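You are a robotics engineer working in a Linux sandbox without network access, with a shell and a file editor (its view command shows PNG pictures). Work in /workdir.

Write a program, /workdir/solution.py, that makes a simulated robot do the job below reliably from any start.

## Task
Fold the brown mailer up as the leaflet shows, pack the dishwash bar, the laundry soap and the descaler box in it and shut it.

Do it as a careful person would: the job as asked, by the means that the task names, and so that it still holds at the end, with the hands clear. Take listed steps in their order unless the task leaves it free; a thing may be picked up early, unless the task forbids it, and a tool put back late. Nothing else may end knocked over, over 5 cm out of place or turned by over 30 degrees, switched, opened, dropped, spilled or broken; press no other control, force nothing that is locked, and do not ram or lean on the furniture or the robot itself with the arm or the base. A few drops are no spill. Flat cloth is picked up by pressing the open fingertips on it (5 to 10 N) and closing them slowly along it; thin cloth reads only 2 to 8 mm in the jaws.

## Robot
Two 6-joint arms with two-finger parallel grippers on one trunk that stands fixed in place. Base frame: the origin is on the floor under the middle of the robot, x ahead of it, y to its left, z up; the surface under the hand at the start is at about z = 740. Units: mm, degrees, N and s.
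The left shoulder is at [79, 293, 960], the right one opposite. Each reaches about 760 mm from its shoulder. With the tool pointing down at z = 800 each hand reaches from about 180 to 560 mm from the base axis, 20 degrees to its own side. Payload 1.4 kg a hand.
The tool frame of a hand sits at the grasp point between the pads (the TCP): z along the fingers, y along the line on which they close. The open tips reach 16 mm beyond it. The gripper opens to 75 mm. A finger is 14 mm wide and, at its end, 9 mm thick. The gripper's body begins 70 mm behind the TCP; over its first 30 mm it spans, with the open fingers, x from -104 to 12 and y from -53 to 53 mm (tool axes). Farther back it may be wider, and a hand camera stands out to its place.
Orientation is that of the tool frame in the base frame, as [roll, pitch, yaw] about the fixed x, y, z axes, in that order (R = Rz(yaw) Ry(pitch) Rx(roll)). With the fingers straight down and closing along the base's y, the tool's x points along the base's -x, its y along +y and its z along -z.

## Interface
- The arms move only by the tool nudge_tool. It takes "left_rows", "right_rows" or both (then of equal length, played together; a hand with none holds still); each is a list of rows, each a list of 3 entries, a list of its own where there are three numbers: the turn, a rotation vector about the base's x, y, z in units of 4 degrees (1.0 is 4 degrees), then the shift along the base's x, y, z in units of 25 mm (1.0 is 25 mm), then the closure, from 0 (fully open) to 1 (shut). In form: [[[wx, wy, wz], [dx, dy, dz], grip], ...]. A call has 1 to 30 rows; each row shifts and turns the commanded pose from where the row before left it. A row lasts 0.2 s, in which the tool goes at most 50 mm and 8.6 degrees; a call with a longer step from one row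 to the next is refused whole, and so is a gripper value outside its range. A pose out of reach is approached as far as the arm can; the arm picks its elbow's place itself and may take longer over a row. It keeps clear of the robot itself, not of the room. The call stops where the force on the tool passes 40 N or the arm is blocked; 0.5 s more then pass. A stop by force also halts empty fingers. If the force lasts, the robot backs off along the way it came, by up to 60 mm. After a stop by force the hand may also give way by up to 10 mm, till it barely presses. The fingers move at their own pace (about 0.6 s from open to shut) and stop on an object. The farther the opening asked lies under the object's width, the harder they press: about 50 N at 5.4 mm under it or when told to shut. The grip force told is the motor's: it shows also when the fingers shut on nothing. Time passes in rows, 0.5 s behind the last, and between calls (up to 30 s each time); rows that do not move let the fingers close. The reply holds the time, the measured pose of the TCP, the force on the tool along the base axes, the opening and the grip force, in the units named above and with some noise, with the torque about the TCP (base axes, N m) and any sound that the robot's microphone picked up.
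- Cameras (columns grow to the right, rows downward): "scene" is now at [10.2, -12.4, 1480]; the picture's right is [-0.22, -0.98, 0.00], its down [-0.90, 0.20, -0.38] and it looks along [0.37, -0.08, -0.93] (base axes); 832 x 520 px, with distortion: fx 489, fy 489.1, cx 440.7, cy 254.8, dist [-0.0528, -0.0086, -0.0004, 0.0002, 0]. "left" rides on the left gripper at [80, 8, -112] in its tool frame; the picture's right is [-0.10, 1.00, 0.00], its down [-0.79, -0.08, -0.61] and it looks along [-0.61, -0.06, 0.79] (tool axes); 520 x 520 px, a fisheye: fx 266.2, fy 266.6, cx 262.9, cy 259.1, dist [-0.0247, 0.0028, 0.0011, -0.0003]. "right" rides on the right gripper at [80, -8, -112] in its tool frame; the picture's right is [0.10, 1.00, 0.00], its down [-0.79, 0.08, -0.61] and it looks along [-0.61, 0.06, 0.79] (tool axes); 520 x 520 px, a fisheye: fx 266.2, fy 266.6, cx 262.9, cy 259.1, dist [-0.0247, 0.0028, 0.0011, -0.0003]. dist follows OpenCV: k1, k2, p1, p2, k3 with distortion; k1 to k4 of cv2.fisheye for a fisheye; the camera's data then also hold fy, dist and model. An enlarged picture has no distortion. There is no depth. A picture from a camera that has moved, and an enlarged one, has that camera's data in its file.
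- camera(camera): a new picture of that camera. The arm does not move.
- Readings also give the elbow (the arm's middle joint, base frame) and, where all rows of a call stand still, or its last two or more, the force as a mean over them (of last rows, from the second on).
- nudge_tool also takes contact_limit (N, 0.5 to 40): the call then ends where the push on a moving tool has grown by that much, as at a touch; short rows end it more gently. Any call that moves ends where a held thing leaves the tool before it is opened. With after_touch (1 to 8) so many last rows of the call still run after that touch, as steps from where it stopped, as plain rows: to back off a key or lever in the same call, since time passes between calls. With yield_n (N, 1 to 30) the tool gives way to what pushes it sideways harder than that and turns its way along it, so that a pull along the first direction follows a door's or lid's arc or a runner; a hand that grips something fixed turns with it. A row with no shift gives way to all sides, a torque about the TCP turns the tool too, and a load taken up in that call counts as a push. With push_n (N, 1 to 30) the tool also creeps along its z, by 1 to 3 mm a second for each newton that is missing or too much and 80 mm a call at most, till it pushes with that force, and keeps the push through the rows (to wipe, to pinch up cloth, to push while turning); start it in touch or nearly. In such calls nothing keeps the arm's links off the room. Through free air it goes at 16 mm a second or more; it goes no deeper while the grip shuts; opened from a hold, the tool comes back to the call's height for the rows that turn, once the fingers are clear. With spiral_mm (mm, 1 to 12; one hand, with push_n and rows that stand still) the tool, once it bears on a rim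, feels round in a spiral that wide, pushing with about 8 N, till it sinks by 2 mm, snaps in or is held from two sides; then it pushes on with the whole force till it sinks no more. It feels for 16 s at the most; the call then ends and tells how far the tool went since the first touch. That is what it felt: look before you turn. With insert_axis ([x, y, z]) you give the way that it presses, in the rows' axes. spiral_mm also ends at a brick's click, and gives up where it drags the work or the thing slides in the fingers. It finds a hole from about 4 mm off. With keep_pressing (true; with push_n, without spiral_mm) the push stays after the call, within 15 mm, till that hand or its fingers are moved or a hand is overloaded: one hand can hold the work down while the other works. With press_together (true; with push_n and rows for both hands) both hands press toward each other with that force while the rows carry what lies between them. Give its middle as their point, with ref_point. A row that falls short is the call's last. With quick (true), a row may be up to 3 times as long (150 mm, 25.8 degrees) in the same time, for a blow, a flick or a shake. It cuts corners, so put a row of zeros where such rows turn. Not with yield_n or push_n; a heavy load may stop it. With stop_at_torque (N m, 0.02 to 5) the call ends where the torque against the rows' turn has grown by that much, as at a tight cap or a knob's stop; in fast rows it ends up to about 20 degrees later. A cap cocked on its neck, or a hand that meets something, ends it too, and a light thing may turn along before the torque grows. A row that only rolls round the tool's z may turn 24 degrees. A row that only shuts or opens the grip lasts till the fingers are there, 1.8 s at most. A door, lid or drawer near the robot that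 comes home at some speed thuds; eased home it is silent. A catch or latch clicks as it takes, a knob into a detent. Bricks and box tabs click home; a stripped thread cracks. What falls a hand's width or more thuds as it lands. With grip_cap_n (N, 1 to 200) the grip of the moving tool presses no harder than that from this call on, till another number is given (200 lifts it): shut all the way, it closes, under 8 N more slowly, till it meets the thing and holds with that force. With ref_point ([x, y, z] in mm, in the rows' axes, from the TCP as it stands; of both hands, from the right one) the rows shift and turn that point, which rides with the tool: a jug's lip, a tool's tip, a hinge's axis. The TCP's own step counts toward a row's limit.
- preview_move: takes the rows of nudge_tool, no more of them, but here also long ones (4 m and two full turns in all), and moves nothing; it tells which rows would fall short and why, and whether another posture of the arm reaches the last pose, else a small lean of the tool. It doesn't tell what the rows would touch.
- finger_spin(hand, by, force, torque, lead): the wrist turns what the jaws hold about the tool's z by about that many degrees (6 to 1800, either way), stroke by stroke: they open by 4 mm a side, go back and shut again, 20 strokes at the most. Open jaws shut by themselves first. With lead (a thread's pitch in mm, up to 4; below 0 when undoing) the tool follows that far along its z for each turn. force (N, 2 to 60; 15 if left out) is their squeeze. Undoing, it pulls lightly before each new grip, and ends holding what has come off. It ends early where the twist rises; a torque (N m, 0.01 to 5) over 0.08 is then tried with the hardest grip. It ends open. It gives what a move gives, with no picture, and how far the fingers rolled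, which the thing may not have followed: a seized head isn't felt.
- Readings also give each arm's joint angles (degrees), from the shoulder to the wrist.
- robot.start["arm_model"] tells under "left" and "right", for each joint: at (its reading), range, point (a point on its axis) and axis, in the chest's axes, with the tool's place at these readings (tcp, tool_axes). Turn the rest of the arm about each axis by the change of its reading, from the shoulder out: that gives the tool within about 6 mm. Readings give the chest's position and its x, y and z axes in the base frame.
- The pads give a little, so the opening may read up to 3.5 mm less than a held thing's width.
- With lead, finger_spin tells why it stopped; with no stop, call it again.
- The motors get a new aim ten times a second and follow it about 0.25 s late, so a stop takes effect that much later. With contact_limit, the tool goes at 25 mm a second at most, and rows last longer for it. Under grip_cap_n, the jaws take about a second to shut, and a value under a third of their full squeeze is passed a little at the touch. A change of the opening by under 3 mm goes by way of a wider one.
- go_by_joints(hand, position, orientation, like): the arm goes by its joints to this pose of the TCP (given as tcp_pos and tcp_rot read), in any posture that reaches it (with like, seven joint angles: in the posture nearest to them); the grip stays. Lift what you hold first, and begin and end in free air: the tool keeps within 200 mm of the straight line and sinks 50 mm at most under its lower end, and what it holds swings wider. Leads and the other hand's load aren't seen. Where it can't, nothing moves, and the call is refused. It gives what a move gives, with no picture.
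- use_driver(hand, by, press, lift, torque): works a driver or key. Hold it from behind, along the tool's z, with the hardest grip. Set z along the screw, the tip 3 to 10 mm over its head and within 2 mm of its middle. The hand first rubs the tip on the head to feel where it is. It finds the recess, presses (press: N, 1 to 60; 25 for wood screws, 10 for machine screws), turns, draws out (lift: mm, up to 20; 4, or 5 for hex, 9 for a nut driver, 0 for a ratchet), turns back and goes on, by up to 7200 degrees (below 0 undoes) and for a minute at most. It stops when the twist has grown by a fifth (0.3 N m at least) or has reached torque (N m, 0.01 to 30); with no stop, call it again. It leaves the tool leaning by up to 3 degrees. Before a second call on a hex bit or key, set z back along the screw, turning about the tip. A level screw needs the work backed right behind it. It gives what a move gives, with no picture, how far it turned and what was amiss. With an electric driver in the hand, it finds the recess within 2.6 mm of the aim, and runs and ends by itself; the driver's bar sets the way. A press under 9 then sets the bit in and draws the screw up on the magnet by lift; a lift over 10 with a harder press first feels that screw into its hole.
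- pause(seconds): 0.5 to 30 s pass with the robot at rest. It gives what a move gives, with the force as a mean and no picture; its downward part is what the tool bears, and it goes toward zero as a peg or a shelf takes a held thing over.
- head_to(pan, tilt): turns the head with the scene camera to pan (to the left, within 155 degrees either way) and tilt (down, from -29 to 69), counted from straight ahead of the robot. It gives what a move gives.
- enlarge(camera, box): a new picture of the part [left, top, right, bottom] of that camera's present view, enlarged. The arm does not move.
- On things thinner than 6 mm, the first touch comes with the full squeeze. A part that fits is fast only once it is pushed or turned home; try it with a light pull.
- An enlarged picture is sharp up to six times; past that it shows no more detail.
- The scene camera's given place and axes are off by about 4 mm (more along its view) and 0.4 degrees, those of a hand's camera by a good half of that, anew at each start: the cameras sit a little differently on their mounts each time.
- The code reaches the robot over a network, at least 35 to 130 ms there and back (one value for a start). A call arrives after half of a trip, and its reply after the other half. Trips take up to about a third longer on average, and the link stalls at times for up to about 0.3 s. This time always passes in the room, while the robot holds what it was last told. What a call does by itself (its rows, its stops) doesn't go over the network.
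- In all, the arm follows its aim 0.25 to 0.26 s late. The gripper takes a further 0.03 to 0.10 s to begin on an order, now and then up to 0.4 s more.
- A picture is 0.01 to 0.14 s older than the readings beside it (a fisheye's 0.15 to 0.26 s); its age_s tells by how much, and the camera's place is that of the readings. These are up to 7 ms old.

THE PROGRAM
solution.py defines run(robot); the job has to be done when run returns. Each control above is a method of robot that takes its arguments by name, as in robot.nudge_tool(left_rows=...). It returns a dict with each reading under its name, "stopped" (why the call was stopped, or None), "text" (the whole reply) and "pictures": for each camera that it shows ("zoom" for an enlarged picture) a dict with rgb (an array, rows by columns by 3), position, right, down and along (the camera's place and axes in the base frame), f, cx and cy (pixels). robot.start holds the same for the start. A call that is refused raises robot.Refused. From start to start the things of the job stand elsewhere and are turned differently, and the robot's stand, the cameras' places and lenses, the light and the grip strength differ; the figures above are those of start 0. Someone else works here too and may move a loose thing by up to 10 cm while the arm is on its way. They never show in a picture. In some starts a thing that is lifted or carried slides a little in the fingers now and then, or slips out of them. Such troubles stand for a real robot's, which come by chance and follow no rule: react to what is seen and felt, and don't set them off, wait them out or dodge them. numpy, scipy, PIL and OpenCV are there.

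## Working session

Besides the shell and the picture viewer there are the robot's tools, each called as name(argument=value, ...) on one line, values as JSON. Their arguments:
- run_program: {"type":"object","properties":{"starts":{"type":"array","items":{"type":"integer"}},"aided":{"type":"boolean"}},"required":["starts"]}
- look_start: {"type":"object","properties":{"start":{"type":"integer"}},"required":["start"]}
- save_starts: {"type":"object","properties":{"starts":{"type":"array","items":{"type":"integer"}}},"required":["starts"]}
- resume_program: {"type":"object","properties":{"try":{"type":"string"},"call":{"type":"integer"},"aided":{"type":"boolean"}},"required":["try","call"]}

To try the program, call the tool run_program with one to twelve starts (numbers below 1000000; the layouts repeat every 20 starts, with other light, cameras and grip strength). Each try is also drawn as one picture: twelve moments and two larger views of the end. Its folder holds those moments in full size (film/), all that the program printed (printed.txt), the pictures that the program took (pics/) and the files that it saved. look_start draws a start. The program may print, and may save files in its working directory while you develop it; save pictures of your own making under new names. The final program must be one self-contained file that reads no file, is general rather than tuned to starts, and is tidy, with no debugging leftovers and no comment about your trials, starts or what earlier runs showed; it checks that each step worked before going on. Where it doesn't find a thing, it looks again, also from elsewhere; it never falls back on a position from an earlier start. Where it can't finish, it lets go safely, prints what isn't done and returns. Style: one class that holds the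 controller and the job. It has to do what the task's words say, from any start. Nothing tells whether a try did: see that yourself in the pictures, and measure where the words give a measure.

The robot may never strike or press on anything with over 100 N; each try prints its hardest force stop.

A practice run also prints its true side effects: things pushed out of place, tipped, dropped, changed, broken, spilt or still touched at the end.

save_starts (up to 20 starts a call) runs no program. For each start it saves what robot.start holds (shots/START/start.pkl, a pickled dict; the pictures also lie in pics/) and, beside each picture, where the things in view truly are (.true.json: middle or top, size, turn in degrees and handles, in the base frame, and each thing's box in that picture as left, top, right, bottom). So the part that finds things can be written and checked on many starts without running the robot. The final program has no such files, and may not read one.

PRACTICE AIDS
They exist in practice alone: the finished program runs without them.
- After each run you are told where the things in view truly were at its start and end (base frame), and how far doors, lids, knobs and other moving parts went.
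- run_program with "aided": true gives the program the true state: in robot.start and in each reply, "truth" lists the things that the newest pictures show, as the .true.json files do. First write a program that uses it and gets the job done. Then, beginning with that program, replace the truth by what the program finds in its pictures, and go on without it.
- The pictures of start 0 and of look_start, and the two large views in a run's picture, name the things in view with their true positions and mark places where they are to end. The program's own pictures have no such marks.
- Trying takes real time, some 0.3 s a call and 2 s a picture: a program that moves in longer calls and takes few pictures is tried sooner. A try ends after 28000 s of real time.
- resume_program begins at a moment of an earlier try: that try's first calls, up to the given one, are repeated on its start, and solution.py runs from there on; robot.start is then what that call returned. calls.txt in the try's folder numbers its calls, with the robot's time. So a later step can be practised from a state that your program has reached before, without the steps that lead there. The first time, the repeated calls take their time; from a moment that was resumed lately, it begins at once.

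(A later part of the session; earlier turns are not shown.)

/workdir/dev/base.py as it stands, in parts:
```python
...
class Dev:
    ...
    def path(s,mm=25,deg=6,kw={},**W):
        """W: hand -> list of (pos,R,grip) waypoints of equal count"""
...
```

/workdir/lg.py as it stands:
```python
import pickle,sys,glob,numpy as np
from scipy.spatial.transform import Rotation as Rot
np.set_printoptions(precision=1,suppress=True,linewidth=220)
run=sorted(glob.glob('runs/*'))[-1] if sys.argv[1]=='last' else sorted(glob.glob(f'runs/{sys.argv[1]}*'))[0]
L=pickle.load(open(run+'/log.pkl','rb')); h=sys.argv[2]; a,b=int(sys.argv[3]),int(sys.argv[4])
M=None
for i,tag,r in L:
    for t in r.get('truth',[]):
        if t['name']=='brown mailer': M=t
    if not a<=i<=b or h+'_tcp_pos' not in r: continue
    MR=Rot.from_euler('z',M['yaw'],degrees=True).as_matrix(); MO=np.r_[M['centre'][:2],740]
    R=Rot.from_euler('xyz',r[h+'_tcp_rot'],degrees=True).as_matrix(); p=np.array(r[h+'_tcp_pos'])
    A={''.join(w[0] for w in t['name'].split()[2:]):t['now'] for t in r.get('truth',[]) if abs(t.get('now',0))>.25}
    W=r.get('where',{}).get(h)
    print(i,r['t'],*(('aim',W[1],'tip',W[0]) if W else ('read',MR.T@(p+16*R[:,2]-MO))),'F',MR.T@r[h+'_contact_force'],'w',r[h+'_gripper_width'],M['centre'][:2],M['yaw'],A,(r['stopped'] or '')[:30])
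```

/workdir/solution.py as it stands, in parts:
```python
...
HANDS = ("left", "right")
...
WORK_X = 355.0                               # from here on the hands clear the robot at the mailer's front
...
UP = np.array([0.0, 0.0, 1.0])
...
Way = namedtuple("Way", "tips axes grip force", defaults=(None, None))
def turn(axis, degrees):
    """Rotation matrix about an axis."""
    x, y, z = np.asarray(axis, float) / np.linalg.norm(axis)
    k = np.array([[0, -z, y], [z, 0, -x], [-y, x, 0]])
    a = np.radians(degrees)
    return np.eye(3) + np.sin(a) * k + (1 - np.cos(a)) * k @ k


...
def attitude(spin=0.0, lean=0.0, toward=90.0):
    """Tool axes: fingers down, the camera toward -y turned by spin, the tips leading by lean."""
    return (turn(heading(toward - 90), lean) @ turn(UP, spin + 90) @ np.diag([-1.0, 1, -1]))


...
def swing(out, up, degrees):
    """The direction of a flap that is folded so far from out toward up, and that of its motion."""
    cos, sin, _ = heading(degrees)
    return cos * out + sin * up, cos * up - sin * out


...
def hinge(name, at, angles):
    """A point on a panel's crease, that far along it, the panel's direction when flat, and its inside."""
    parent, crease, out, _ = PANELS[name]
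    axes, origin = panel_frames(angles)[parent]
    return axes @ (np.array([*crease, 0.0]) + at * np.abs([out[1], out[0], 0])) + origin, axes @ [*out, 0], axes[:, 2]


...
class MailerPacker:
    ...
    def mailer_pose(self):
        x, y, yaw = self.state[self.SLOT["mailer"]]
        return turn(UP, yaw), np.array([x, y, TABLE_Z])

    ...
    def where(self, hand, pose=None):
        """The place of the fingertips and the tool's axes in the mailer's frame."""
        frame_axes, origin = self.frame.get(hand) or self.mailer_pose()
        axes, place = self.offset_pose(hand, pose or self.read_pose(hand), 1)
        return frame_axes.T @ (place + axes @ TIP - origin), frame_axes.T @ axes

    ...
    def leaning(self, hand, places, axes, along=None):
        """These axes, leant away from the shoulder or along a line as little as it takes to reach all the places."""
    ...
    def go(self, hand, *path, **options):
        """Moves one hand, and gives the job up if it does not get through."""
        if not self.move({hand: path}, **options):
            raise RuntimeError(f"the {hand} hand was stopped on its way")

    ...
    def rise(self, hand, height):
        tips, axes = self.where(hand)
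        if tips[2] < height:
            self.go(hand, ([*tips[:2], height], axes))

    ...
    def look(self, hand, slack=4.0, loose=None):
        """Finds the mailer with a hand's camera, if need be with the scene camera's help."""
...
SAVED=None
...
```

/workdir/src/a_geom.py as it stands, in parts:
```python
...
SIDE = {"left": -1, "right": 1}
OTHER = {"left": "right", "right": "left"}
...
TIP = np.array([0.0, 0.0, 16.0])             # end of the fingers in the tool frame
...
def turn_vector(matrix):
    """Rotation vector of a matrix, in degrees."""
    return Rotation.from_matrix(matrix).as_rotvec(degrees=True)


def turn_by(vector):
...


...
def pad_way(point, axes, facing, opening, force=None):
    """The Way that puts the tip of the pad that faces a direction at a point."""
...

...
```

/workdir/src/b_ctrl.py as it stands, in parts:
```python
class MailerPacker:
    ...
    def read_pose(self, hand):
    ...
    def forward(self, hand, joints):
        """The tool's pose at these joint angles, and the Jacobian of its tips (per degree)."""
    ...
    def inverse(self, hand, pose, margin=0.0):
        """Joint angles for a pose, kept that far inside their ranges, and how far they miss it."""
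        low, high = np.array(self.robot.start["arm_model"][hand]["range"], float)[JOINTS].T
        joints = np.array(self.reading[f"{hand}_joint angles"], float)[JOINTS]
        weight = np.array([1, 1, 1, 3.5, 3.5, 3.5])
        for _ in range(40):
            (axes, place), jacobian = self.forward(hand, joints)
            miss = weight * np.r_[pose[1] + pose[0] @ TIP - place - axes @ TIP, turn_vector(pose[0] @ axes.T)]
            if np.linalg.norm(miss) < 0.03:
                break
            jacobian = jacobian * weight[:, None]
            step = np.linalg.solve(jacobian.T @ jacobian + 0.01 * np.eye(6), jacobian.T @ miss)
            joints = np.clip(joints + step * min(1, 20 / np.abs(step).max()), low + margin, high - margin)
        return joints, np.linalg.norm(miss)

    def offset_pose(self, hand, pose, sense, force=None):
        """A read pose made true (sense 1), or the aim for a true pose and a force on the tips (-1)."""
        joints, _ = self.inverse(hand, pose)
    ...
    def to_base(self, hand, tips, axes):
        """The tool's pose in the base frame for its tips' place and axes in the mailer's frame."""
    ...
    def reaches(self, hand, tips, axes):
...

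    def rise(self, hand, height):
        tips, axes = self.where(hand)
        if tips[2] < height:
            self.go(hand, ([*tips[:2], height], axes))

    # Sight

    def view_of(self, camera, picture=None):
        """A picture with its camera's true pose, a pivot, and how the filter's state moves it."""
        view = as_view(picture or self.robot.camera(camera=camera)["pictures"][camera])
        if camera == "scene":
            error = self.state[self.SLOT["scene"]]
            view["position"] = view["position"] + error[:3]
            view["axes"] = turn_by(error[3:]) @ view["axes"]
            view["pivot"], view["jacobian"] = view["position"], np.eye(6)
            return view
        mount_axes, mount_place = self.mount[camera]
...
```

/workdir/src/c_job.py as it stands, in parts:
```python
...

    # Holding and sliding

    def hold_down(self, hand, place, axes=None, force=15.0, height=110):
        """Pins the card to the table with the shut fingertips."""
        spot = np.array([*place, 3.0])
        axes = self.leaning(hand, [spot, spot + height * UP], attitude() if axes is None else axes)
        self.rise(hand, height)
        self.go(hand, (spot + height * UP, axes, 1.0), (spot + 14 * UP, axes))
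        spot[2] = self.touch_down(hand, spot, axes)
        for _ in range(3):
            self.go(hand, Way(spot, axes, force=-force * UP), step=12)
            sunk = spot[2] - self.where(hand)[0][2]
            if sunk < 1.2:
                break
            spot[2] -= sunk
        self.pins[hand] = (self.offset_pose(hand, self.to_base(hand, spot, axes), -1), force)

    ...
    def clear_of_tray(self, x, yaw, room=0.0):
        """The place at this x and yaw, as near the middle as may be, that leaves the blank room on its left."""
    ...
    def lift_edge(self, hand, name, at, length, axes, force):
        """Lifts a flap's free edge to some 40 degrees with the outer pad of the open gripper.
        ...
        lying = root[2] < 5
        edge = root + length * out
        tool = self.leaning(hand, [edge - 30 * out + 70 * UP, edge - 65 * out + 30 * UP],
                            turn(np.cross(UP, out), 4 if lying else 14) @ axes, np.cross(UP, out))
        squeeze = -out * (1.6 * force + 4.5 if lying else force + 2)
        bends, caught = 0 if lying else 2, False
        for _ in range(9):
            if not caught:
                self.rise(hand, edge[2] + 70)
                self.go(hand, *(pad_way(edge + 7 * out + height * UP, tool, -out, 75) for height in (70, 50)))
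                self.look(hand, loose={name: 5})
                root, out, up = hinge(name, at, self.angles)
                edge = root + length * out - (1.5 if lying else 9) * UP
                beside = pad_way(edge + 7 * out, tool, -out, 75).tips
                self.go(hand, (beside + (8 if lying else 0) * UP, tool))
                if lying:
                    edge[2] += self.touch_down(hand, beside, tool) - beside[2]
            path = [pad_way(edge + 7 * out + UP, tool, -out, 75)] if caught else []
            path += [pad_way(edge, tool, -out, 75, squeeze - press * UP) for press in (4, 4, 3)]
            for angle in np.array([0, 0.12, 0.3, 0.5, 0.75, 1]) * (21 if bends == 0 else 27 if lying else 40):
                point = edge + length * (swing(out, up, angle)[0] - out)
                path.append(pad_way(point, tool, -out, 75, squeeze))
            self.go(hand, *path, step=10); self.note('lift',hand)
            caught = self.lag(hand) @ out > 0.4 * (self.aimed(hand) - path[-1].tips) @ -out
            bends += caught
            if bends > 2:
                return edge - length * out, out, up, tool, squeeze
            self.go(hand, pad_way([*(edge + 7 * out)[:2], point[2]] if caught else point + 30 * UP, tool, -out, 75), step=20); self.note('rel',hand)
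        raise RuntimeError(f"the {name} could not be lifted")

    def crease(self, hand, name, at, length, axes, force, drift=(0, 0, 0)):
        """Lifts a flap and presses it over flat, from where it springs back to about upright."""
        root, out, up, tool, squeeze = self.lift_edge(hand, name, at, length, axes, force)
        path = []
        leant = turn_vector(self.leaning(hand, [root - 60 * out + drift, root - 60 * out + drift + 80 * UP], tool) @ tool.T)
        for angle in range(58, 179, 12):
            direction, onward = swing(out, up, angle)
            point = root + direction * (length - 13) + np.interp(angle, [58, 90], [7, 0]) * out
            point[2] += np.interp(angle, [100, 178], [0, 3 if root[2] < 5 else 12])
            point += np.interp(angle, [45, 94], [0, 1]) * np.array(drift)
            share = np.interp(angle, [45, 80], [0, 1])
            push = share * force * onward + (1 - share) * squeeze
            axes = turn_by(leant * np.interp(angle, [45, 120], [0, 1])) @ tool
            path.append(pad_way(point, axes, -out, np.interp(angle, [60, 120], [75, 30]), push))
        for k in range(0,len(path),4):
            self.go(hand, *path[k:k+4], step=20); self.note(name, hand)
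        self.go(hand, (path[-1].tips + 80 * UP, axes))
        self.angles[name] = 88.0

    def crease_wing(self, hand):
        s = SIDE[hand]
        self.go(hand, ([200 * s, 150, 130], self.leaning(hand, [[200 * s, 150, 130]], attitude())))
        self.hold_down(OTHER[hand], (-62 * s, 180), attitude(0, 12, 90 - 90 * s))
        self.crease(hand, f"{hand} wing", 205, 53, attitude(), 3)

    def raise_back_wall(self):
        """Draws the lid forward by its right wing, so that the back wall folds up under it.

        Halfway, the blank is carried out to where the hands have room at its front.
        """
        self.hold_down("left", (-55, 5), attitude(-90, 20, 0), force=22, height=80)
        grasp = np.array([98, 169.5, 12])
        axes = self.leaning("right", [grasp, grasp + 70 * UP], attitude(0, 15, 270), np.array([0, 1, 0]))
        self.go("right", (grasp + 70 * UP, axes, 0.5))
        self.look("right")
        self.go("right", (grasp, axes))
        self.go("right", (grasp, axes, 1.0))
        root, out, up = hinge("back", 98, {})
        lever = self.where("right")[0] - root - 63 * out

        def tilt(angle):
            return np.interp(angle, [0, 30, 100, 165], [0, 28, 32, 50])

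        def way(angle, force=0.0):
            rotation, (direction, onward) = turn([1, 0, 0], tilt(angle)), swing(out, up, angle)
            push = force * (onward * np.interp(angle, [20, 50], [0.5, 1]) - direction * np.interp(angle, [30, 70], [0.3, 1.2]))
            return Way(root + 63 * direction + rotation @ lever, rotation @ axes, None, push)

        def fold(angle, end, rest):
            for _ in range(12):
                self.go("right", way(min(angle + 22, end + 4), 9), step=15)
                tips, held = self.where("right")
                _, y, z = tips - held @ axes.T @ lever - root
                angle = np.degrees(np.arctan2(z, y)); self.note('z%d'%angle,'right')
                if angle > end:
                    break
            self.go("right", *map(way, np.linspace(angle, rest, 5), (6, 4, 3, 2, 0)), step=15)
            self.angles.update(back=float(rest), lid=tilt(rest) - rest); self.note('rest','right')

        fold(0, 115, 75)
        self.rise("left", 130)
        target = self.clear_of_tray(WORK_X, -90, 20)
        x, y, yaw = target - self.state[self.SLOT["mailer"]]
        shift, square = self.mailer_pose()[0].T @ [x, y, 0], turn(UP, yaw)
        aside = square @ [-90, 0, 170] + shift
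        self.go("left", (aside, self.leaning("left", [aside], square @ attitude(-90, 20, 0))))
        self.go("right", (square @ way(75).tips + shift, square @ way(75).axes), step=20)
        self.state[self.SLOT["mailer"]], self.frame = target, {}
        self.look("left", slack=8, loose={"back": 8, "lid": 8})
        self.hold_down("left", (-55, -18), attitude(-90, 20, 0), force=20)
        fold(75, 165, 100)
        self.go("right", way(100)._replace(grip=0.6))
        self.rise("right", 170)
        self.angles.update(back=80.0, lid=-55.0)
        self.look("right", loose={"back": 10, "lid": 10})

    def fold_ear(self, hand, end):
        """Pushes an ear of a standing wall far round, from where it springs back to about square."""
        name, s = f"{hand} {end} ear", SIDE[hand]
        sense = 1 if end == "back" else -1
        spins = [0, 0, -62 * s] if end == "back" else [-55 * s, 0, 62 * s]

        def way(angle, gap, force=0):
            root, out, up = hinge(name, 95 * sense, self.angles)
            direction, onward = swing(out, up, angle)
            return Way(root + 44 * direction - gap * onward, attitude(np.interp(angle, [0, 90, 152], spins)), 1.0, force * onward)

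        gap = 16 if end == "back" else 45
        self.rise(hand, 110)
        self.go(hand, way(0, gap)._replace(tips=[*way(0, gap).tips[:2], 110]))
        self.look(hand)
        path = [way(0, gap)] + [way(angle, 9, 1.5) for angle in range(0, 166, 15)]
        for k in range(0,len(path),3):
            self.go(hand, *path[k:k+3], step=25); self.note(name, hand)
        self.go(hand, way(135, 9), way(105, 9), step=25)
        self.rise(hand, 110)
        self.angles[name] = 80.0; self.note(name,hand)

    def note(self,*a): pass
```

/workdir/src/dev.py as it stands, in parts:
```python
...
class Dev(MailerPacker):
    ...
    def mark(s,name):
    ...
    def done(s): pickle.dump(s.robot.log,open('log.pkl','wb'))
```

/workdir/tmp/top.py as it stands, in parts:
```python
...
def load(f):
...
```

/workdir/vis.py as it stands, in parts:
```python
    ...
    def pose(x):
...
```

```bash
cd /workdir; grep -n -E "^(4[0-9]|5[0-9]) |touch|MARK" runs/036_start14/printed.txt | cut -c1-170 | head -24; grep -E "touch|MARK" runs/036_start19/printed.txt | cut -c1-150
```

```text
10:MARK cal 20 t 35.8 [[324.0, -141.0, 741.0] -85.0  ]
13:MARK slid 30 t 50.2 [[267.0, -122.0, 742.0] -68.0  ]
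14:  touch left [-62. 180.   3.] -2.2 lean 12 Fz 7.7
16:  touch right [119.6 205.    2.6] -1.7 lean 4 Fz 7.0
17:43 lift r:[106.  205.4  16.5] lag[26.  2. -6.] F[ 8. -0. -1.] w74.7 [[267.0, -123.0, 742.0] -68.0  rlw=14]
18:44 rel r:[119.9 205.8  19.5] lag[ 0.  1. -0.] F[ 0.  6. -1.] w74.4 [[267.0, -123.0, 742.0] -68.0  ]
19:45 lift r:[104.3 204.9  22.6] lag[27.  2. -5.] F[ 7.  2. -1.] w75.1 [[267.0, -123.0, 742.0] -68.0  rlw=20]
20:46 rel r:[118.1 205.8  25.1] lag[-1.  1.  0.] F[-0. -3.  1.] w74.6 [[267.0, -123.0, 742.0] -68.0  rlw=4]
21:47 lift r:[103.  205.5  23.4] lag[25.  2. -5.] F[ 6. -0. -1.] w74.8 [[267.0, -123.0, 742.0] -68.0  rlw=26]
22:48 right wing r:[ 70.8 205.8  40.3] lag[11.  1. -0.] F[2. 5. 1.] w50.0 [[267.0, -123.0, 742.0] -68.0  rlw=88]
23:49 right wing r:[ 50.1 205.8  25.4] lag[ 5. -0.  1.] F[ 3. -3.  1.] w29.6 [[267.0, -123.0, 742.0] -68.0  rlw=143]
24:50 right wing r:[ 43.1 205.5   7.4] lag[ 1. -1.  6.] F[0. 4. 9.] w29.6 [[267.0, -123.0, 742.0] -68.0  rlw=172]
25:MARK rw 51 t 82.0 [[267.0, -123.0, 742.0] -68.0  rlw=91]
26:  touch right [ 62. 180.   3.] 4.1 lean 12 Fz 12.1
28:  touch left [-119.6  205.     2.6] 0.4 lean 4 Fz 8.7
37:MARK lw 72 t 114.5 [[266.0, -119.0, 742.0] -68.0  rlw=71 llw=89]
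38:  touch left [-55.   5.   3.] 5.2 lean 20 Fz 18.0
MARK cal 21 t 33.0 [[432.0, -200.0, 741.0] -97.0  ]
MARK slid 36 t 55.0 [[366.0, -193.0, 741.0] -72.0  ]
  touch left [-62. 180.   3.] -0.1 lean 26 Fz 3.3
  touch right [119.6 204.1   2.5] 2.8 lean 20 Fz 10.7
MARK rw 55 t 84.9 [[366.0, -193.0, 742.0] -72.0  rlw=91]
  touch right [ 62. 180.   3.] 2.5 lean 18 Fz 10.2
  touch left [-119.6  203.7    2.3] 1.2 lean 30 Fz 6.7
MARK lw 75 t 116.3 [[365.0, -189.0, 742.0] -72.0  rlw=91 llw=93]
  touch left [-55.   5.   3.] 0.5 lean 20 Fz 5.4
  touch left [-55. -18.   3.] 0.7 lean 20 Fz 4.9
```

```bash
cd /workdir; cat > build.py <<'E'
import sys,glob,os
# build.py experiment [run:mark ...]
s=''.join(open(f).read() for f in sorted(glob.glob('src/[a-x]_*.py')))+open('src/dev.py').read()
saved={}
for a in sys.argv[2:]:
    r,m=a.split(':'); run=sorted(glob.glob(f'runs/{r}*'))[0]; n,b=open(f'{run}/mark_{m}.txt').read().split(); saved[a]=b; print('resume',os.path.basename(run),n)
s+=f'\nSAVED={saved!r}\n'+open(f'dev/{sys.argv[1]}.py').read()+'''
def run(robot):
    key=None
    if SAVED:
        def off(k):
            r=pickle.loads(zlib.decompress(base64.b64decode(SAVED[k])))['reading']
            return abs(r['t']-robot.start['t'])+sum(np.abs(np.array(r[h+'_tcp_pos'])-robot.start[h+'_tcp_pos']).sum() for h in HANDS)
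        key=min(SAVED,key=off)
    d=Dev(robot,SAVED.get(key)); d.key=key
    try: main(d)
    except RuntimeError as e: print('GAVE UP',e); d.note('end',*HANDS)
    finally: d.done()
'''
open('solution.py','w').write(s); compile(s,'s','exec')
E
python3 - <<'E'
s=open('/workdir/src/c_job.py').read()
def rep(a,b):
    global s
    assert a in s,a
    s=s.replace(a,b)
old=s[s.index('    def raise_back_wall('):s.index('    def fold_ear(')]
rep(old,'''    def raise_back_wall(self):
        """Draws the lid forward by its right wing, so that the back wall folds up under it.

        The blank is then carried out to where the hands have room at its front.
        """
        self.hold_down("left", (25, 5), attitude(-180, 30, 0), force=22, height=90)
        grasp = np.array([98, 169.5, 12])
        axes = self.leaning("right", [grasp, grasp + 70 * UP], attitude(0, 15, 270), np.array([0, 1, 0]))
        self.go("right", (grasp + 70 * UP, axes, 0.2))
        self.look("right")
        self.go("right", (grasp, axes))
        self.go("right", (grasp, axes, 1.0))
        root, out, up = hinge("back", 98, {})
        lever = self.where("right")[0] - root - 63 * out

        def tilt(angle):
            return np.interp(angle, [0, 30, 110, 165], [0, 15, 15, 38])

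        def way(angle, force=0.0):
            rotation, (direction, onward) = turn([1, 0, 0], tilt(angle)), swing(out, up, angle)
            push = force * (onward - direction * np.interp(angle, [65, 100], [0, 1]))
            return Way(root + 63 * direction + rotation @ lever, rotation @ axes, None, push)

        def fold(angle, end):
            for _ in range(12):
                self.go("right", way(min(angle + 18, end + 4), 9), step=15)
                tips, held = self.where("right")
                _, y, z = tips - held @ axes.T @ lever - root
                angle = np.degrees(np.arctan2(z, y)); self.note('z%d'%angle,'right')
                if angle > end:
                    return angle
            raise RuntimeError("the back wall does not fold")

        angle = fold(0, 118)
        self.go("left", ([-10, -10, 60], attitude(-180, 30, 0)), ([-100, -20, 150], attitude(-150, 30, 0)))
        angle = fold(angle, 163)
        self.go("right", *map(way, np.linspace(angle, 95, 5), (6, 4, 3, 2, 0)), step=15); self.note('rest','right')
        self.angles.update(back=95.0, lid=tilt(95) - 95); self.mark('deep')
        target = self.clear_of_tray(WORK_X, -90, 20)
        x, y, yaw = target - self.state[self.SLOT["mailer"]]
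        shift, square = self.mailer_pose()[0].T @ [x, y, 0], turn(UP, yaw)
        self.go("right", (square @ way(90).tips + shift, square @ way(90).axes), step=20); self.note('carry','right')
        self.state[self.SLOT["mailer"]], self.frame = target, {}
        self.go("right", way(90)._replace(grip=0.6))
        self.rise("right", 170)
        self.angles.update(back=80.0, lid=-62.0)
        self.look("right", slack=10, loose={"back": 10, "lid": 10})

''')
open('/workdir/src/c_job.py','w').write(s)
E
cat > dev/x2.py <<'E'
def main(d):
    d.rise('right',110)
    d.go('right',([200,150,130],d.leaning('right',[[200,150,130]],attitude())))
    if '14' in d.key:
        d.raise_back_wall(); d.mark('z')
    else:
        d.hold_down('left',(-50,35),attitude(-90,22,0),force=24)
        d.crease('right','front',25,62.3,attitude(-90),4.5,drift=(65,0,0)); d.mark('front0'); d.look('right',loose={'front':12}); d.mark('front')
E
python3 build.py x2 036_start14:lw 036_start19:lw
```

```text
resume 036_start14 72
resume 036_start19 75
```

resume_program(try="036_start14", call=72, aided=true)

```text
start 14: the program ran to its end; ended at 115 s after 2 calls; force stops 0; side effects: none; picture: runs/037_start14/film.png
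truly, at the start (base frame, mm): brown mailer middle [324.0, -141.0, 741.0], turned -85.0 degrees; dishwash bar middle [511.0, 231.0, 752.0], turned 101.0 degrees; brown mailer inside top [328.0, -141.0, 743.0], turned -85.0 degrees; laundry soap middle [428.0, 210.0, 752.0], turned 104.0 degrees; descaler box middle [346.0, 190.0, 752.0], turned 107.0 degrees; brown mailer left outer wall middle [312.0, -2.0, 741.0], turned to 0.0 degrees (shut 90.0, open 0.0); brown mailer back wall middle [422.0, -132.0, 741.0], turned to -0.0 degrees (shut 90.0, open 0.0); brown mailer front wall middle [227.0, -150.0, 741.0], turned to 0.0 degrees (shut 90.0, open 0.0); brown mailer left wall top middle [309.0, 33.0, 741.0], turned to 0.0 degrees (shut 90.0, open 0.0); brown mailer left back ear middle [409.0, 2.0, 741.0], turned to 0.0 degrees (shut 90.0, open 0.0); brown mailer left front ear middle [216.0, -15.0, 741.0], turned to -0.0 degrees (shut 90.0, open 0.0); bath cleaner card middle [246.0, 574.0, 778.0], turned -90.0 degrees; shelf divider middle [310.0, 397.0, 775.0], turned 0.0 degrees; brown mailer left inner wall middle [306.0, 67.0, 741.0], turned to 0.0 degrees (shut 90.0, open 0.0); shelf divider middle [360.0, 397.0, 775.0], turned 0.0 degrees; brown mailer right outer wall middle [336.0, -280.0, 741.0], turned to 0.0 degrees (shut 90.0, open 0.0)
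truly, at the end (base frame, mm): brown mailer middle [268.0, -123.0, 742.0], turned -68.0 degrees; dishwash bar middle [511.0, 231.0, 752.0], turned 101.0 degrees; brown mailer inside top [271.0, -121.0, 743.0], turned -68.0 degrees; laundry soap middle [428.0, 210.0, 752.0], turned 104.0 degrees; descaler box middle [346.0, 190.0, 752.0], turned 107.0 degrees; brown mailer left lid wing middle [414.0, 40.0, 765.0], turned to 88.4 degrees (shut 90.0, open 0.0); brown mailer lid middle [449.0, -51.0, 741.0], turned to 0.0 degrees (shut 90.0, open 0.0); brown mailer tuck flap middle [535.0, -17.0, 742.0], turned to 0.1 degrees (shut 90.0, open 0.0); brown mailer back wall middle [359.0, -87.0, 742.0], turned to -0.0 degrees (shut 90.0, open 0.0); brown mailer right lid wing middle [486.0, -143.0, 765.0], turned to 84.8 degrees (shut 90.0, open 0.0); brown mailer right back ear middle [407.0, -213.0, 742.0], turned to 0.1 degrees (shut 90.0, open 0.0); brown mailer left back ear middle [308.0, 38.0, 742.0], turned to 0.1 degrees (shut 90.0, open 0.0); brown mailer right inner wall middle [345.0, -317.0, 742.0], turned to -0.0 degrees (shut 90.0, open 0.0); brown mailer right wall top middle [332.0, -286.0, 742.0], turned to -0.0 degrees (shut 90.0, open 0.0); brown mailer right outer wall middle [319.0, -253.0, 742.0], turned to 0.0 degrees (shut 90.0, open 0.0); picking tray middle [428.0, 210.0, 745.0], turned 104.0 degrees
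truly, parts that move: brown mailer left outer wall turns from 90 (shut) to 0 (open) degrees: 0 at the start, 0 to 0 on the way, -0 at the end; brown mailer back wall turns from 90 (shut) to 0 (open) degrees: -0 at the start, -0.1 to -0 on the way, -0 at the end; brown mailer front wall turns from 90 (shut) to 0 (open) degrees: 0 at the start, 0 to 0 on the way, 0 at the end; brown mailer left wall top turns from 90 (shut) to 0 (open) degrees: 0 at the start, 0 to 0 on the way, 0 at the end; brown mailer left back ear turns from 90 (shut) to 0 (open) degrees: 0 at the start, -0.1 to 0.1 on the way, 0.1 at the end; brown mailer left front ear turns from 90 (shut) to 0 (open) degrees: -0 at the start, -0 to -0 on the way, 0 at the end; brown mailer left inner wall turns from 90 (shut) to 0 (open) degrees: 0 at the start, 0 to 0 on the way, 0 at the end; brown mailer right outer wall turns from 90 (shut) to 0 (open) degrees: 0 at the start, 0 to 0.1 on the way, 0 at the end
GAVE UP the left hand does not reach its work
74 end l:[-42.4 205.6  86.7] lag[-0.  1.  1.] F[-1. -0. -1.] w30.0 r:[202.7 149.2 129.5] lag[ 3. -1. -1.] F[2. 3. 0.] w0.0 [[268.0, -123.0, 742.0] -68.0  rlw=85 llw=88]
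```

resume_program(try="036_start19", call=75, aided=true)

```text
start 19: the program ran to its end; ended at 149 s after 19 calls; force stops 1, the hardest at 40 N; side effects: parcel is still touched; picture: runs/038_start19/film.png
truly, at the start (base frame, mm): brown mailer middle [432.0, -200.0, 741.0], turned -97.0 degrees; dishwash bar middle [481.0, 129.0, 752.0], turned -93.0 degrees; brown mailer inside top [436.0, -201.0, 743.0], turned -97.0 degrees; laundry soap middle [566.0, 129.0, 752.0], turned -90.0 degrees; descaler box middle [651.0, 130.0, 752.0], turned -86.0 degrees; brown mailer front wall middle [335.0, -188.0, 741.0], turned to 0.0 degrees (shut 90.0, open 0.0); bath cleaner card middle [346.0, 474.0, 778.0], turned -90.0 degrees; brown mailer right front ear middle [320.0, -322.0, 741.0], turned to -0.0 degrees (shut 90.0, open 0.0); brown mailer left front ear middle [353.0, -54.0, 741.0], turned to -0.0 degrees (shut 90.0, open 0.0); brown mailer right outer wall middle [415.0, -339.0, 741.0], turned to 0.0 degrees (shut 90.0, open 0.0); floor wash card middle [346.0, 586.0, 778.0], turned -90.0 degrees; brown mailer left outer wall middle [450.0, -61.0, 741.0], turned to 0.0 degrees (shut 90.0, open 0.0); brown mailer right wall top middle [411.0, -374.0, 741.0], turned to 0.0 degrees (shut 90.0, open 0.0); brown mailer back wall middle [530.0, -212.0, 741.0], turned to -0.0 degrees (shut 90.0, open 0.0); shelf divider middle [410.0, 297.0, 775.0], turned 0.0 degrees; brown mailer left wall top middle [454.0, -27.0, 741.0], turned to 0.0 degrees (shut 90.0, open 0.0)
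truly, at the end (base frame, mm): brown mailer middle [396.0, -192.0, 741.0], turned -57.0 degrees; dishwash bar middle [481.0, 131.0, 752.0], turned -94.0 degrees; brown mailer inside top [399.0, -190.0, 743.0], turned -57.0 degrees; laundry soap middle [566.0, 131.0, 752.0], turned -90.0 degrees; descaler box middle [651.0, 130.0, 752.0], turned -87.0 degrees; brown mailer front wall middle [315.0, -245.0, 751.0], turned to 17.4 degrees (shut 90.0, open 0.0); brown mailer back wall middle [478.0, -138.0, 742.0], turned to 0.0 degrees (shut 90.0, open 0.0); brown mailer left outer wall middle [319.0, -75.0, 742.0], turned to 0.1 degrees (shut 90.0, open 0.0); brown mailer left back ear middle [403.0, -27.0, 742.0], turned to 0.2 degrees (shut 90.0, open 0.0); brown mailer left wall top middle [300.0, -46.0, 742.0], turned to 0.1 degrees (shut 90.0, open 0.0); brown mailer right front ear middle [390.0, -357.0, 751.0], turned to 0.0 degrees (shut 90.0, open 0.0); brown mailer left front ear middle [242.0, -132.0, 751.0], turned to -0.0 degrees (shut 90.0, open 0.0); brown mailer left inner wall middle [281.0, -18.0, 742.0], turned to 0.0 degrees (shut 90.0, open 0.0); brown mailer left lid wing middle [506.0, -3.0, 765.0], turned to 88.4 degrees (shut 90.0, open 0.0); brown mailer right outer wall middle [473.0, -309.0, 742.0], turned to 0.2 degrees (shut 90.0, open 0.0); brown mailer lid middle [558.0, -86.0, 742.0], turned to -0.0 degrees (shut 90.0, open 0.0)
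truly, parts that move: brown mailer front wall turns from 90 (shut) to 0 (open) degrees: 0 at the start, 0 to 30.6 on the way, 17.4 at the end; brown mailer right front ear turns from 90 (shut) to 0 (open) degrees: -0 at the start, -0 to -0 on the way, 0 at the end; brown mailer left front ear turns from 90 (shut) to 0 (open) degrees: -0 at the start, -0 to -0 on the way, -0 at the end; brown mailer right outer wall turns from 90 (shut) to 0 (open) degrees: 0 at the start, 0 to 0.8 on the way, 0.2 at the end; brown mailer left outer wall turns from 90 (shut) to 0 (open) degrees: 0 at the start, 0 to 0.1 on the way, 0.1 at the end; brown mailer right wall top turns from 90 (shut) to 0 (open) degrees: 0 at the start, 0 to 0 on the way, -0 at the end; brown mailer back wall turns from 90 (shut) to 0 (open) degrees: -0 at the start, -0.1 to 0.1 on the way, 0 at the end; brown mailer left wall top turns from 90 (shut) to 0 (open) degrees: 0 at the start, 0 to 0.1 on the way, 0.1 at the end
  touch left [-50.  35.   3.] 1.1 lean 22 Fz 6.4
  look 85 right 126 0.92 chg [-8.   4.5 -3.6  0.2  0.2 -0.1] M [ 373.  -177.6  -69.9] rw=88 lw=88 f=1
  touch right [ 25.  -98.4   2.6] -3.7 lean 4 Fz 25.5
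89 lift r:[ 31.7 -77.4  20.1] lag[ -2. -50. -14.] F[  2. -13.  -1.] w75.4 [[370.0, -189.0, 742.0] -69.0  rlw=89? llw=89 fw=17]
90 rel r:[  26.8 -100.    21.1] lag[ 2. -2. -0.] F[-1. -0.  1.] w74.3 [[371.0, -189.0, 741.0] -69.0  rlw=89? llw=89 fw=2]
91 lift r:[ 30.4 -71.4  27.4] lag[ -3. -47. -13.] F[ 1. -8. -2.] w75.3 [[373.0, -190.0, 741.0] -68.0  rlw=89? llw=89 fw=26]
92 rel r:[  27.  -100.8   25.6] lag[ 2. -2. -2.] F[0. 0. 1.] w74.4 [[373.0, -190.0, 741.0] -68.0  rlw=89? llw=89 fw=8]
93 lift r:[ 28.6 -67.8  28.7] lag[ -5. -43. -12.] F[-0. -9. -2.] w74.8 [[374.0, -190.0, 741.0] -67.0  rlw=89? llw=89 fw=31]
   STOP 94 stopped in row 5 (left hand): the force on the tool passed its limit at 40 N (the readings are from after the stop); the commanded pose is now the measured one
GAVE UP the right hand was stopped on its way
94 end l:[-39.4  45.3   3. ] lag[0. 0. 0.] F[2. 1. 4.] w0.3 r:[ 50.  -55.7  43.2] lag[0. 0. 0.] F[1. 2. 0.] w49.1 [[396.0, -192.0, 741.0] -57.0  rlw=89? llw=88 fw=17]
```

```bash
cd /workdir; python3 lg.py 038 left 78 95 | cut -c1-170; python3 lg.py 036_start19 left 95 113 | cut -c1-150; cat kin.py | head -40
```

```text
78 118.5 aim [-42.9 206.  110. ] tip [-41.3 207.8 108.8] F [ 4.6  2.7 -0.6] w 29.5 [365.0, -189.0] -72.0 {'llw': 88.7, 'rlw': 88.8} 
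79 122.2 aim [-50.  35.  17.] tip [-48.9  37.9  18.2] F [ 1.9  0.6 -0.3] w 0.0 [365.0, -189.0] -72.0 {'rlw': 88.8, 'llw': 88.7} 
80 123.2 aim [-50.  35.   0.] tip [-49.6  37.8   4.1] F [-0.2 -0.   6.4] w 0.0 [365.0, -189.0] -72.0 {'rlw': 88.7, 'llw': 88.7} 
81 124.6 aim [-85.   26.  -19.2] tip [-53.7  36.5  -0. ] F [-0.7 -0.7 17.9] w 0.0 [365.0, -189.0] -72.0 {'rlw': 88.7, 'llw': 88.7} 
82 125.4 aim [-85.2  25.9 -23.2] tip [-54.9  36.1  -2. ] F [-2.  -1.2 23.9] w 0.0 [365.0, -189.0] -72.0 {'rlw': 88.7, 'llw': 88.7} 
83 126.2 aim [-85.2  25.9 -25.2] tip [-55.1  35.7  -2.8] F [-1.7 -0.7 24.5] w 0.0 [365.0, -189.0] -72.0 {'rlw': 88.7, 'llw': 88.7} 
84 129.5 aim [-88.4  25.7 -25.7] tip [-55.6  36.   -2.8] F [ 0.3 -1.  23.2] w 0.0 [365.0, -189.0] -72.0 {'llw': 88.7} 
86 130.7 aim [-85.1  26.4 -26.8] tip [-52.5  36.9  -4. ] F [ 0.7 -0.  23.9] w 0.0 [365.0, -189.0] -72.0 {'llw': 88.7} 
87 131.6 aim [-85.1  26.4 -26.8] tip [-52.5  36.9  -4.1] F [ 0.6 -0.3 24.1] w 0.0 [365.0, -189.0] -72.0 {'llw': 88.7} 
88 132.4 aim [-85.1  26.4 -26.8] tip [-52.4  37.2  -4.2] F [-0.2 -0.8 24.4] w 0.0 [365.0, -189.0] -72.0 {'llw': 88.7} 
89 136.2 aim [-89.5  -2.5 -26.6] tip [-50.8  32.5  -4.3] F [-1.   6.8 23.3] w 0.0 [370.0, -189.0] -69.0 {'fw': 17.4, 'row': 0.8, 'llw': 88.6} 
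90 137.6 aim [-85.1  26.4 -26.8] tip [-51.8  37.2  -4.3] F [-1.3 -0.5 23.1] w 0.0 [371.0, -189.0] -69.0 {'fw': 2.5, 'llw': 88.6, 'row': 0.7} 
91 141.9 aim [-89.5  -2.5 -26.6] tip [-50.6  33.2  -4. ] F [ 0.5  7.2 22.8] w 0.0 [373.0, -190.0] -68.0 {'fw': 25.8, 'row': 0.8, 'llw': 88.6} 
92 143.3 aim [-85.1  26.4 -26.8] tip [-51.2  37.7  -3.8] F [ 1.2  0.2 23.2] w 0.0 [373.0, -190.0] -68.0 {'fw': 7.6, 'llw': 88.6, 'row': 0.8} 
93 147.6 aim [-89.5  -2.5 -26.6] tip [-50.4  33.7  -4.1] F [ 0.3  6.5 23.4] w 0.0 [374.0, -190.0] -67.0 {'fw': 30.6, 'row': 0.8, 'llw': 88.6} 
94 149.0 aim [-39.4  45.3   3. ] tip [-39.4  45.3   3. ] F [1.7 0.7 4.3] w 0.3 [396.0, -192.0] -57.0 {'fw': 17.4, 'llw': 88.4} stopped in row 5 (left hand): 
95 143.0 aim [-55. -18.  17.] tip [-54.9 -16.   16.7] F [0.5 0.3 0.4] w 0.1 [315.0, -206.0] -92.0 {'rlw': 89.8, 'low': 0.3, 'l': -10.6, 'bw': 33.5, 'l
96 144.1 aim [-55. -18.   0.] tip [-55.1 -16.6   3.7] F [-3.7 -1.5  4.9] w 0.1 [314.0, -207.0] -93.0 {'rlw': 86.8, 'low': 3.1, 'l': -10.7, 'bw': 38.5,
97 145.3 aim [-78.1 -28.3 -13.5] tip [-57.9 -17.2  -0.8] F [ 0.6 -0.8 12.7] w 0.1 [313.0, -207.0] -93.0 {'rlw': 86.0, 'low': 3.8, 'l': -14.6, 'bw': 45
98 146.1 aim [-78.2 -28.4 -18. ] tip [-57.4 -17.1  -2.1] F [-1.7 -1.3 18.8] w 0.1 [314.0, -207.0] -93.0 {'rlw': 86.5, 'low': 3.7, 'l': -17.1, 'bw': 47
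99 146.9 aim [-78.3 -28.4 -19.3] tip [-57.4 -17.3  -2.9] F [-0.4  0.3 21.1] w 0.1 [314.0, -207.0] -93.0 {'rlw': 86.7, 'low': 3.1, 'l': -17.8, 'bw': 47
100 149.1 aim [-76.6  -8.3 -17.5] tip [-59.8 -19.7  -4.4] F [-0.4 -6.  20. ] w 0.1 [302.0, -205.0] -99.0 {'rlw': 88.9, 'low': 0.8, 'bw': 66.7, 'l': -3
101 150.5 aim [-81.4 -32.9 -19.9] tip [-60.6 -23.9  -5. ] F [-0.8 -2.1 19.2] w 0.1 [299.0, -204.0] -100.0 {'rlw': 86.4, 'low': 0.7, 'bw': 70.2, 'l': -
102 151.3 aim [-82.6 -38.7 -20.1] tip [-60.5 -25.7  -5.1] F [ 2.1  1.3 20.4] w 0.1 [299.0, -204.0] -100.0 {'rlw': 86.1, 'low': 0.7, 'bw': 70.2, 'l': -
103 152.2 aim [-82.7 -39.  -20.1] tip [-60.5 -25.5  -5. ] F [ 0.5  0.6 19.6] w 0.1 [299.0, -204.0] -100.0 {'rlw': 86.1, 'low': 0.7, 'bw': 69.3, 'l': -
104 153.0 aim [-82.6 -38.8 -20.1] tip [-60.5 -25.5  -5. ] F [ 0.8 -0.5 19.4] w 0.1 [299.0, -204.0] -100.0 {'rlw': 86.1, 'low': 0.7, 'bw': 69.3, 'l': -
105 153.8 aim [-82.6 -38.8 -20.1] tip [-60.5 -25.5  -5. ] F [ 1.  -0.  19.4] w 0.1 [299.0, -204.0] -100.0 {'rlw': 86.1, 'low': 0.7, 'bw': 69.3, 'l': -
106 154.6 aim [-82.6 -38.8 -20.1] tip [-60.5 -25.6  -5. ] F [ 1.  -0.1 18.6] w 0.1 [299.0, -204.0] -100.0 {'rlw': 86.1, 'low': 0.7, 'bw': 69.2, 'l': -
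107 155.4 aim [-82.6 -38.8 -20.1] tip [-60.5 -25.6  -5. ] F [-0.2  1.6 19.5] w 0.1 [299.0, -204.0] -100.0 {'rlw': 86.1, 'low': 0.7, 'bw': 69.2, 'l': -
108 156.3 aim [-82.6 -38.8 -20.1] tip [-60.5 -25.6  -5. ] F [ 1.3  0.5 19.4] w 0.1 [299.0, -204.0] -100.0 {'rlw': 86.0, 'low': 0.7, 'bw': 69.2, 'l': -
109 157.1 aim [-82.6 -38.8 -20.1] tip [-60.5 -25.6  -5. ] F [ 0.9  0.2 19. ] w 0.1 [299.0, -204.0] -100.0 {'rlw': 86.0, 'low': 0.7, 'bw': 69.1, 'l': -
110 157.9 aim [-82.6 -38.9 -20.1] tip [-60.6 -25.6  -5. ] F [ 0.3 -0.  20. ] w 0.1 [299.0, -204.0] -100.0 {'rlw': 86.0, 'low': 0.7, 'bw': 69.1, 'l': -
111 158.8 aim [-82.6 -38.9 -20.1] tip [-60.6 -25.6  -5. ] F [ 1.4  0.9 20.4] w 0.1 [299.0, -204.0] -100.0 {'rlw': 86.0, 'low': 0.7, 'bw': 69.1, 'l': -
112 161.0 aim [-80.6 -28.9 -19.6] tip [-61.3 -22.4  -3.4] F [ 0.  -0.7 22.3] w 0.1 [301.0, -203.0] -99.0 {'rlw': 86.0, 'low': 2.0, 'bw': 60.4, 'l': -2
113 161.9 aim [-59.2 -21.9  -1.3] tip [-59.2 -21.9  -1.3] F [-0.5 -1.1  5.9] w 0.1 [302.0, -202.0] -99.0 {'rlw': 87.4, 'low': 0.7, 'bw': 28.8, 'lwt': 
import numpy as np, pickle
from scipy.spatial.transform import Rotation as Rot
np.set_printoptions(precision=2,suppress=True,linewidth=200)
AM=pickle.load(open('/workdir/shots/0/start.pkl','rb'))['arm_model']
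J=[0,1,3,4,5,6]
def rotm(a,t):
    K=np.array([[0,-a[2],a[1]],[a[2],0,-a[0]],[-a[1],a[0],0]]); return np.eye(3)+np.sin(t)*K+(1-np.cos(t))*K@K
class Kin:
    def __init__(s,h,AM=AM):
        m=AM[h]; s.q0=np.array(m['at'])[J]; s.rng=np.array(m['range'])[J]
        s.pt=np.array(m['point'])[J]+[0,0,960]; s.ax=np.array(m['axis'])[J]; s.ax/=np.linalg.norm(s.ax,axis=1)[:,None]
        s.p0=np.array(m['tcp'])+[0,0,960]; s.R0=Rot.from_matrix(np.array(m['tool_axes']).T).as_matrix()
    def fk(s,q):
        R=np.eye(3);t=np.zeros(3);P=[];A=[]
        for i in range(6):
            P.append(R@s.pt[i]+t);A.append(R@s.ax[i])
            r=rotm(s.ax[i],np.radians(q[i]-s.q0[i])); t=t+R@(s.pt[i]-r@s.pt[i]); R=R@r
        return R@s.p0+t,R@s.R0,np.array(P),np.array(A)
    def jac(s,q,pt=None):
        p,R,P,A=s.fk(q); return np.vstack([np.cross(A,(p if pt is None else pt)-P).T,A.T])
    def ik(s,p,R,q=None,n=40):
        q=np.array(s.q0 if q is None else q,float)
        for _ in range(n):
            p1,R1,P,A=s.fk(q); e=np.r_[p-p1,200*Rot.from_matrix(R@R1.T).as_rotvec()]
            if np.linalg.norm(e)<.02: break
            Jm=np.vstack([np.cross(A,p1-P).T,200*A.T]); dq=np.degrees(np.linalg.solve(Jm.T@Jm+25*np.eye(6),Jm.T@e))
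            q=np.clip(q+dq*min(1,20/np.abs(dq).max()),s.rng[:,0],s.rng[:,1])
        return q,np.linalg.norm(e)
```

```bash
cd /workdir; python3 - <<'E'
import pickle,numpy as np
np.set_printoptions(precision=2,suppress=True,linewidth=200)
m=pickle.load(open('shots/0/start.pkl','rb'))['arm_model']
for h in m:
    print(h,m[h]['at'],m[h]['range']); print(np.array(m[h]['point']).tolist(),np.array(m[h]['axis']).round(2).tolist(),m[h]['tcp'])
E
```

```text
left [20.42, 19.73, 0.0, 87.53, 72.66, 89.73, 20.28] [[-148.0, 173.0], [-88.0, 118.0], [0.0, 0.0], [2.0, 175.0], [-88.0, 88.0], [2.0, 178.0], [-118.0, 118.0]]
[[60.0, 300.0, -40.9], [78.7, 293.0, 0.0], [78.7, 293.0, 0.0], [162.2, 261.9, 248.5], [398.2, 174.1, 233.1], [435.3, 160.3, 159.2], [398.3, 173.9, 123.8]] [[0.0, 0.0, -1.0], [0.35, 0.94, 0.0], [0.0, 0.0, 0.0], [0.35, 0.94, 0.0], [0.35, 0.94, 0.0], [0.94, -0.35, 0.0], [0.0, 0.0, 1.0]] [354.3, 173.3, -7.1]
right [33.53, 20.27, 0.0, 86.73, 72.72, 89.75, 33.47] [[-148.0, 173.0], [-88.0, 118.0], [0.0, 0.0], [2.0, 175.0], [-88.0, 88.0], [2.0, 178.0], [-118.0, 118.0]]
[[60.0, -300.0, -40.9], [76.7, -288.9, 0.0], [76.7, -288.9, 0.0], [152.9, -238.4, 247.6], [362.8, -99.3, 233.4], [396.1, -77.3, 159.6], [363.2, -98.9, 124.1]] [[0.0, 0.0, 1.0], [-0.55, 0.83, 0.0], [0.0, 0.0, 0.0], [-0.55, 0.83, 0.0], [-0.55, 0.83, 0.0], [-0.83, -0.55, -0.0], [0.0, 0.01, -1.0]] [319.4, -98.1, -7.0]
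```

```bash
cd /workdir; python3 - <<'E'
s=open('src/b_ctrl.py').read()
def rep(a,b):
    global s
    assert a in s,a
    s=s.replace(a,b)
rep('''        weight = np.array([1, 1, 1, 3.5, 3.5, 3.5])
        for _ in range(40):
            (axes, place), jacobian = self.forward(hand, joints)
            miss = weight * np.r_[pose[1] + pose[0] @ TIP - place - axes @ TIP, turn_vector(pose[0] @ axes.T)]
            if np.linalg.norm(miss) < 0.03:
                break
            jacobian = jacobian * weight[:, None]
            step = np.linalg.solve(jacobian.T @ jacobian + 0.01 * np.eye(6), jacobian.T @ miss)
            joints = np.clip(joints + step * min(1, 20 / np.abs(step).max()), low + margin, high - margin)
        return joints, np.linalg.norm(miss)
''','''        weight = np.array([1, 1, 1, 3.5, 3.5, 3.5])
        for _ in range(40):
            (axes, place), jacobian = self.forward(hand, joints)
            miss = weight * np.r_[pose[1] + pose[0] @ TIP - place - axes @ TIP, turn_vector(pose[0] @ axes.T)]
            if np.linalg.norm(miss) < 0.03:
                break
            jacobian = jacobian * weight[:, None]
            step = np.linalg.solve(jacobian.T @ jacobian + 0.01 * np.eye(6), jacobian.T @ miss)
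            joints = joints + step * min(1, 30 / np.abs(step).max())
            joints[5] = (joints[5] + 180) % 360 - 180
            joints[:5] = np.clip(joints, low + margin, high - margin)[:5]
        return joints, np.linalg.norm(miss) + max(0, abs(joints[5]) - high[5] + margin)
''')
rep('''    def rise(self, hand, height):
        tips, axes = self.where(hand)
        if tips[2] < height:
            self.go(hand, ([*tips[:2], height], axes))
''','''    def rise(self, hand, height):
        tips, axes = self.where(hand)
        if tips[2] < height - 5:
            tips[2] = height
            self.go(hand, (tips, axes if self.reaches(hand, tips, axes) else self.leaning(hand, [tips], axes)))

    def travel(self, hand, tips, axes, grip=None, height=110):
        """Takes a hand to a place over the work, turning it the way that its joints can."""
        self.rise(hand, height)
        here, end = self.where(hand)[0], np.array([*tips[:2], max(tips[2], height)])
        first, last = (self.inverse(hand, pose)[0] for pose in (self.read_pose(hand), self.to_base(hand, end, axes)))
        frame_axes = (self.frame.get(hand) or self.mailer_pose())[0]
        turned = [(here + f * (end - here), frame_axes.T @ self.forward(hand, first + f * (last - first))[0][0], grip)
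                  for f in (0.33, 0.67) if np.abs(last - first).max() > 50]
        self.go(hand, *turned, (end, axes, grip), *[(tips, axes)] * (tips[2] < height))
''')
open('src/b_ctrl.py','w').write(s)

s=open('src/c_job.py').read()
rep('''        self.rise(hand, height)
        self.go(hand, (spot + height * UP, axes, 1.0), (spot + 14 * UP, axes))
''','''        self.travel(hand, spot + 14 * UP, axes, 1.0, height)
''')
rep('''        for _ in range(3):
            self.go(hand, Way(spot, axes, force=-force * UP), step=12)
            sunk = spot[2] - self.where(hand)[0][2]
            if sunk < 1.2:
                break
            spot[2] -= sunk
''','''        self.go(hand, Way(spot, axes, force=-force * UP), step=12)
        spot[2] = max(self.where(hand)[0][2], spot[2] - 5)
        self.go(hand, Way(spot, axes, force=-force * UP), step=12)
''')
rep('''                self.rise(hand, edge[2] + 70)
                self.go(hand, *(pad_way(edge + 7 * out + height * UP, tool, -out, 75) for height in (70, 50)))
''','''                self.travel(hand, pad_way(edge + 7 * out + 50 * UP, tool, -out, 75).tips, tool, 0.0, edge[2] + 70)
''')
old=s[s.index('    def crease(self'):s.index('    def crease_wing(')]
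rep(old,'''    def press_over(self, hand, name, at, length, tool, force, first, last):
        """Pushes a raised flap on with the outer pad, from one angle to another."""
        root, out, up = hinge(name, at, self.angles)
        end = root + (length - 13) * swing(out, up, last)[0] - 12 * out
        leant = turn_vector(self.leaning(hand, [end, end + 70 * UP], tool) @ tool.T)
        path = []
        for angle in np.linspace(first, last, 2 + (last - first) // 13):
            direction, onward = swing(out, up, angle)
            point = root + direction * (length - 13) + np.interp(angle, [45, 90], [9, 0]) * out
            point[2] += np.interp(angle, [100, 178], [0, 3])
            share = np.interp(angle, [45, 80], [0, 1])
            push = force * (share * onward - (1 - share) * 2 * out)
            axes = turn_by(leant * np.interp(angle, [45, 120], [0, 1])) @ tool
            path.append(pad_way(point, axes, -out, np.interp(angle, [45, 90], [60, 28]), push))
        for k in range(0,len(path),4):
            self.go(hand, *path[k:k+4], step=20); self.note(name, hand)

''')
rep('''        self.crease(hand, f"{hand} wing", 205, 53, attitude(), 3)
''','''        tool = self.lift_edge(hand, f"{hand} wing", 205, 53, attitude(), 3)
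        self.press_over(hand, f"{hand} wing", 205, 53, tool, 3, 58, 178)
        self.rise(hand, 90)
        self.angles[f"{hand} wing"] = 88.0

    def raise_front_wall(self):
        """Lifts the front wall in line with the pin, and presses it over where the hands clear each other."""
        self.hold_down("left", (-50, 30), attitude(-90, 22, 0), force=22)
        tool = self.lift_edge("right", "front", 25, 62.3, attitude(-90), 4.5)
        self.press_over("right", "front", 25, 62.3, tool, 4.5, 45, 85)
        root, out, up = hinge("front", 85, self.angles)
        clear = root + 72 * out + 20 * UP
        self.go("right", *(pad_way(clear + [x, 0, z], tool, -out, 60) for x, z in ((-60, 15), (0, 0))), step=25); self.note('half','right')
        self.press_over("right", "front", 85, 62.3, tool, 4.5, 45, 178)
        self.rise("right", 110)
        self.angles["front"] = 88.0
''')
rep('''                return edge - length * out, out, up, tool, squeeze''','''                return tool''')
rep('''        root, out, up, tool, squeeze = self.lift_edge(hand, f"{hand} outer", 0, 130.3, attitude(), 1.3)
''','''        tool = self.lift_edge(hand, f"{hand} outer", 0, 130.3, attitude(), 1.3)
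        root, out, up = hinge(f"{hand} outer", 0, self.angles)
''')
rep('''        self.go(hand, ([200 * s, 150, 130], self.leaning(hand, [[200 * s, 150, 130]], attitude())))
        self.hold_down(OTHER[hand], (-62 * s, 180), attitude(0, 12, 90 - 90 * s))
''','''        self.stand_aside(hand)
        self.hold_down(OTHER[hand], (-55 * s, 180), attitude(0, 10, 90 - 90 * s))
''')
rep('''    # Holding and sliding
''','''    def stand_aside(self, hand, y=100):
        place = np.array([190 * SIDE[hand], y, 150])
        self.travel(hand, place, self.leaning(hand, [place], attitude()), height=150)

    # Holding and sliding
''')
rep('''        self.hold_down("left", (25, 5), attitude(-180, 30, 0), force=22, height=90)
''','''        self.stand_aside("right")
        self.hold_down("left", (25, 5), attitude(-180, 30, 0), force=20, height=90)
''')
rep('''        self.go("right", (grasp + 70 * UP, axes, 0.2))
''','''        self.travel("right", grasp + 70 * UP, axes, 0.2, 80)
''')
open('src/c_job.py','w').write(s)
E
cat > dev/x2.py <<'E'
def main(d):
    if '14' in d.key:
        d.raise_back_wall(); d.mark('z')
    else:
        d.stand_aside('right',0)
        d.raise_front_wall(); d.mark('front0'); d.look('right',loose={'front':12}); d.mark('front')
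E
python3 build.py x2 036_start14:lw 036_start19:lw
```

```text
resume 036_start14 72
resume 036_start19 75Traceback (most recent call last):
  File "<stdin>", line 108, in <module>
  File "<stdin>", line 4, in rep
AssertionError:         root, out, up, tool, squeeze = self.lift_edge(hand, f"{hand} outer", 0, 130.3, attitude(), 1.3)
```

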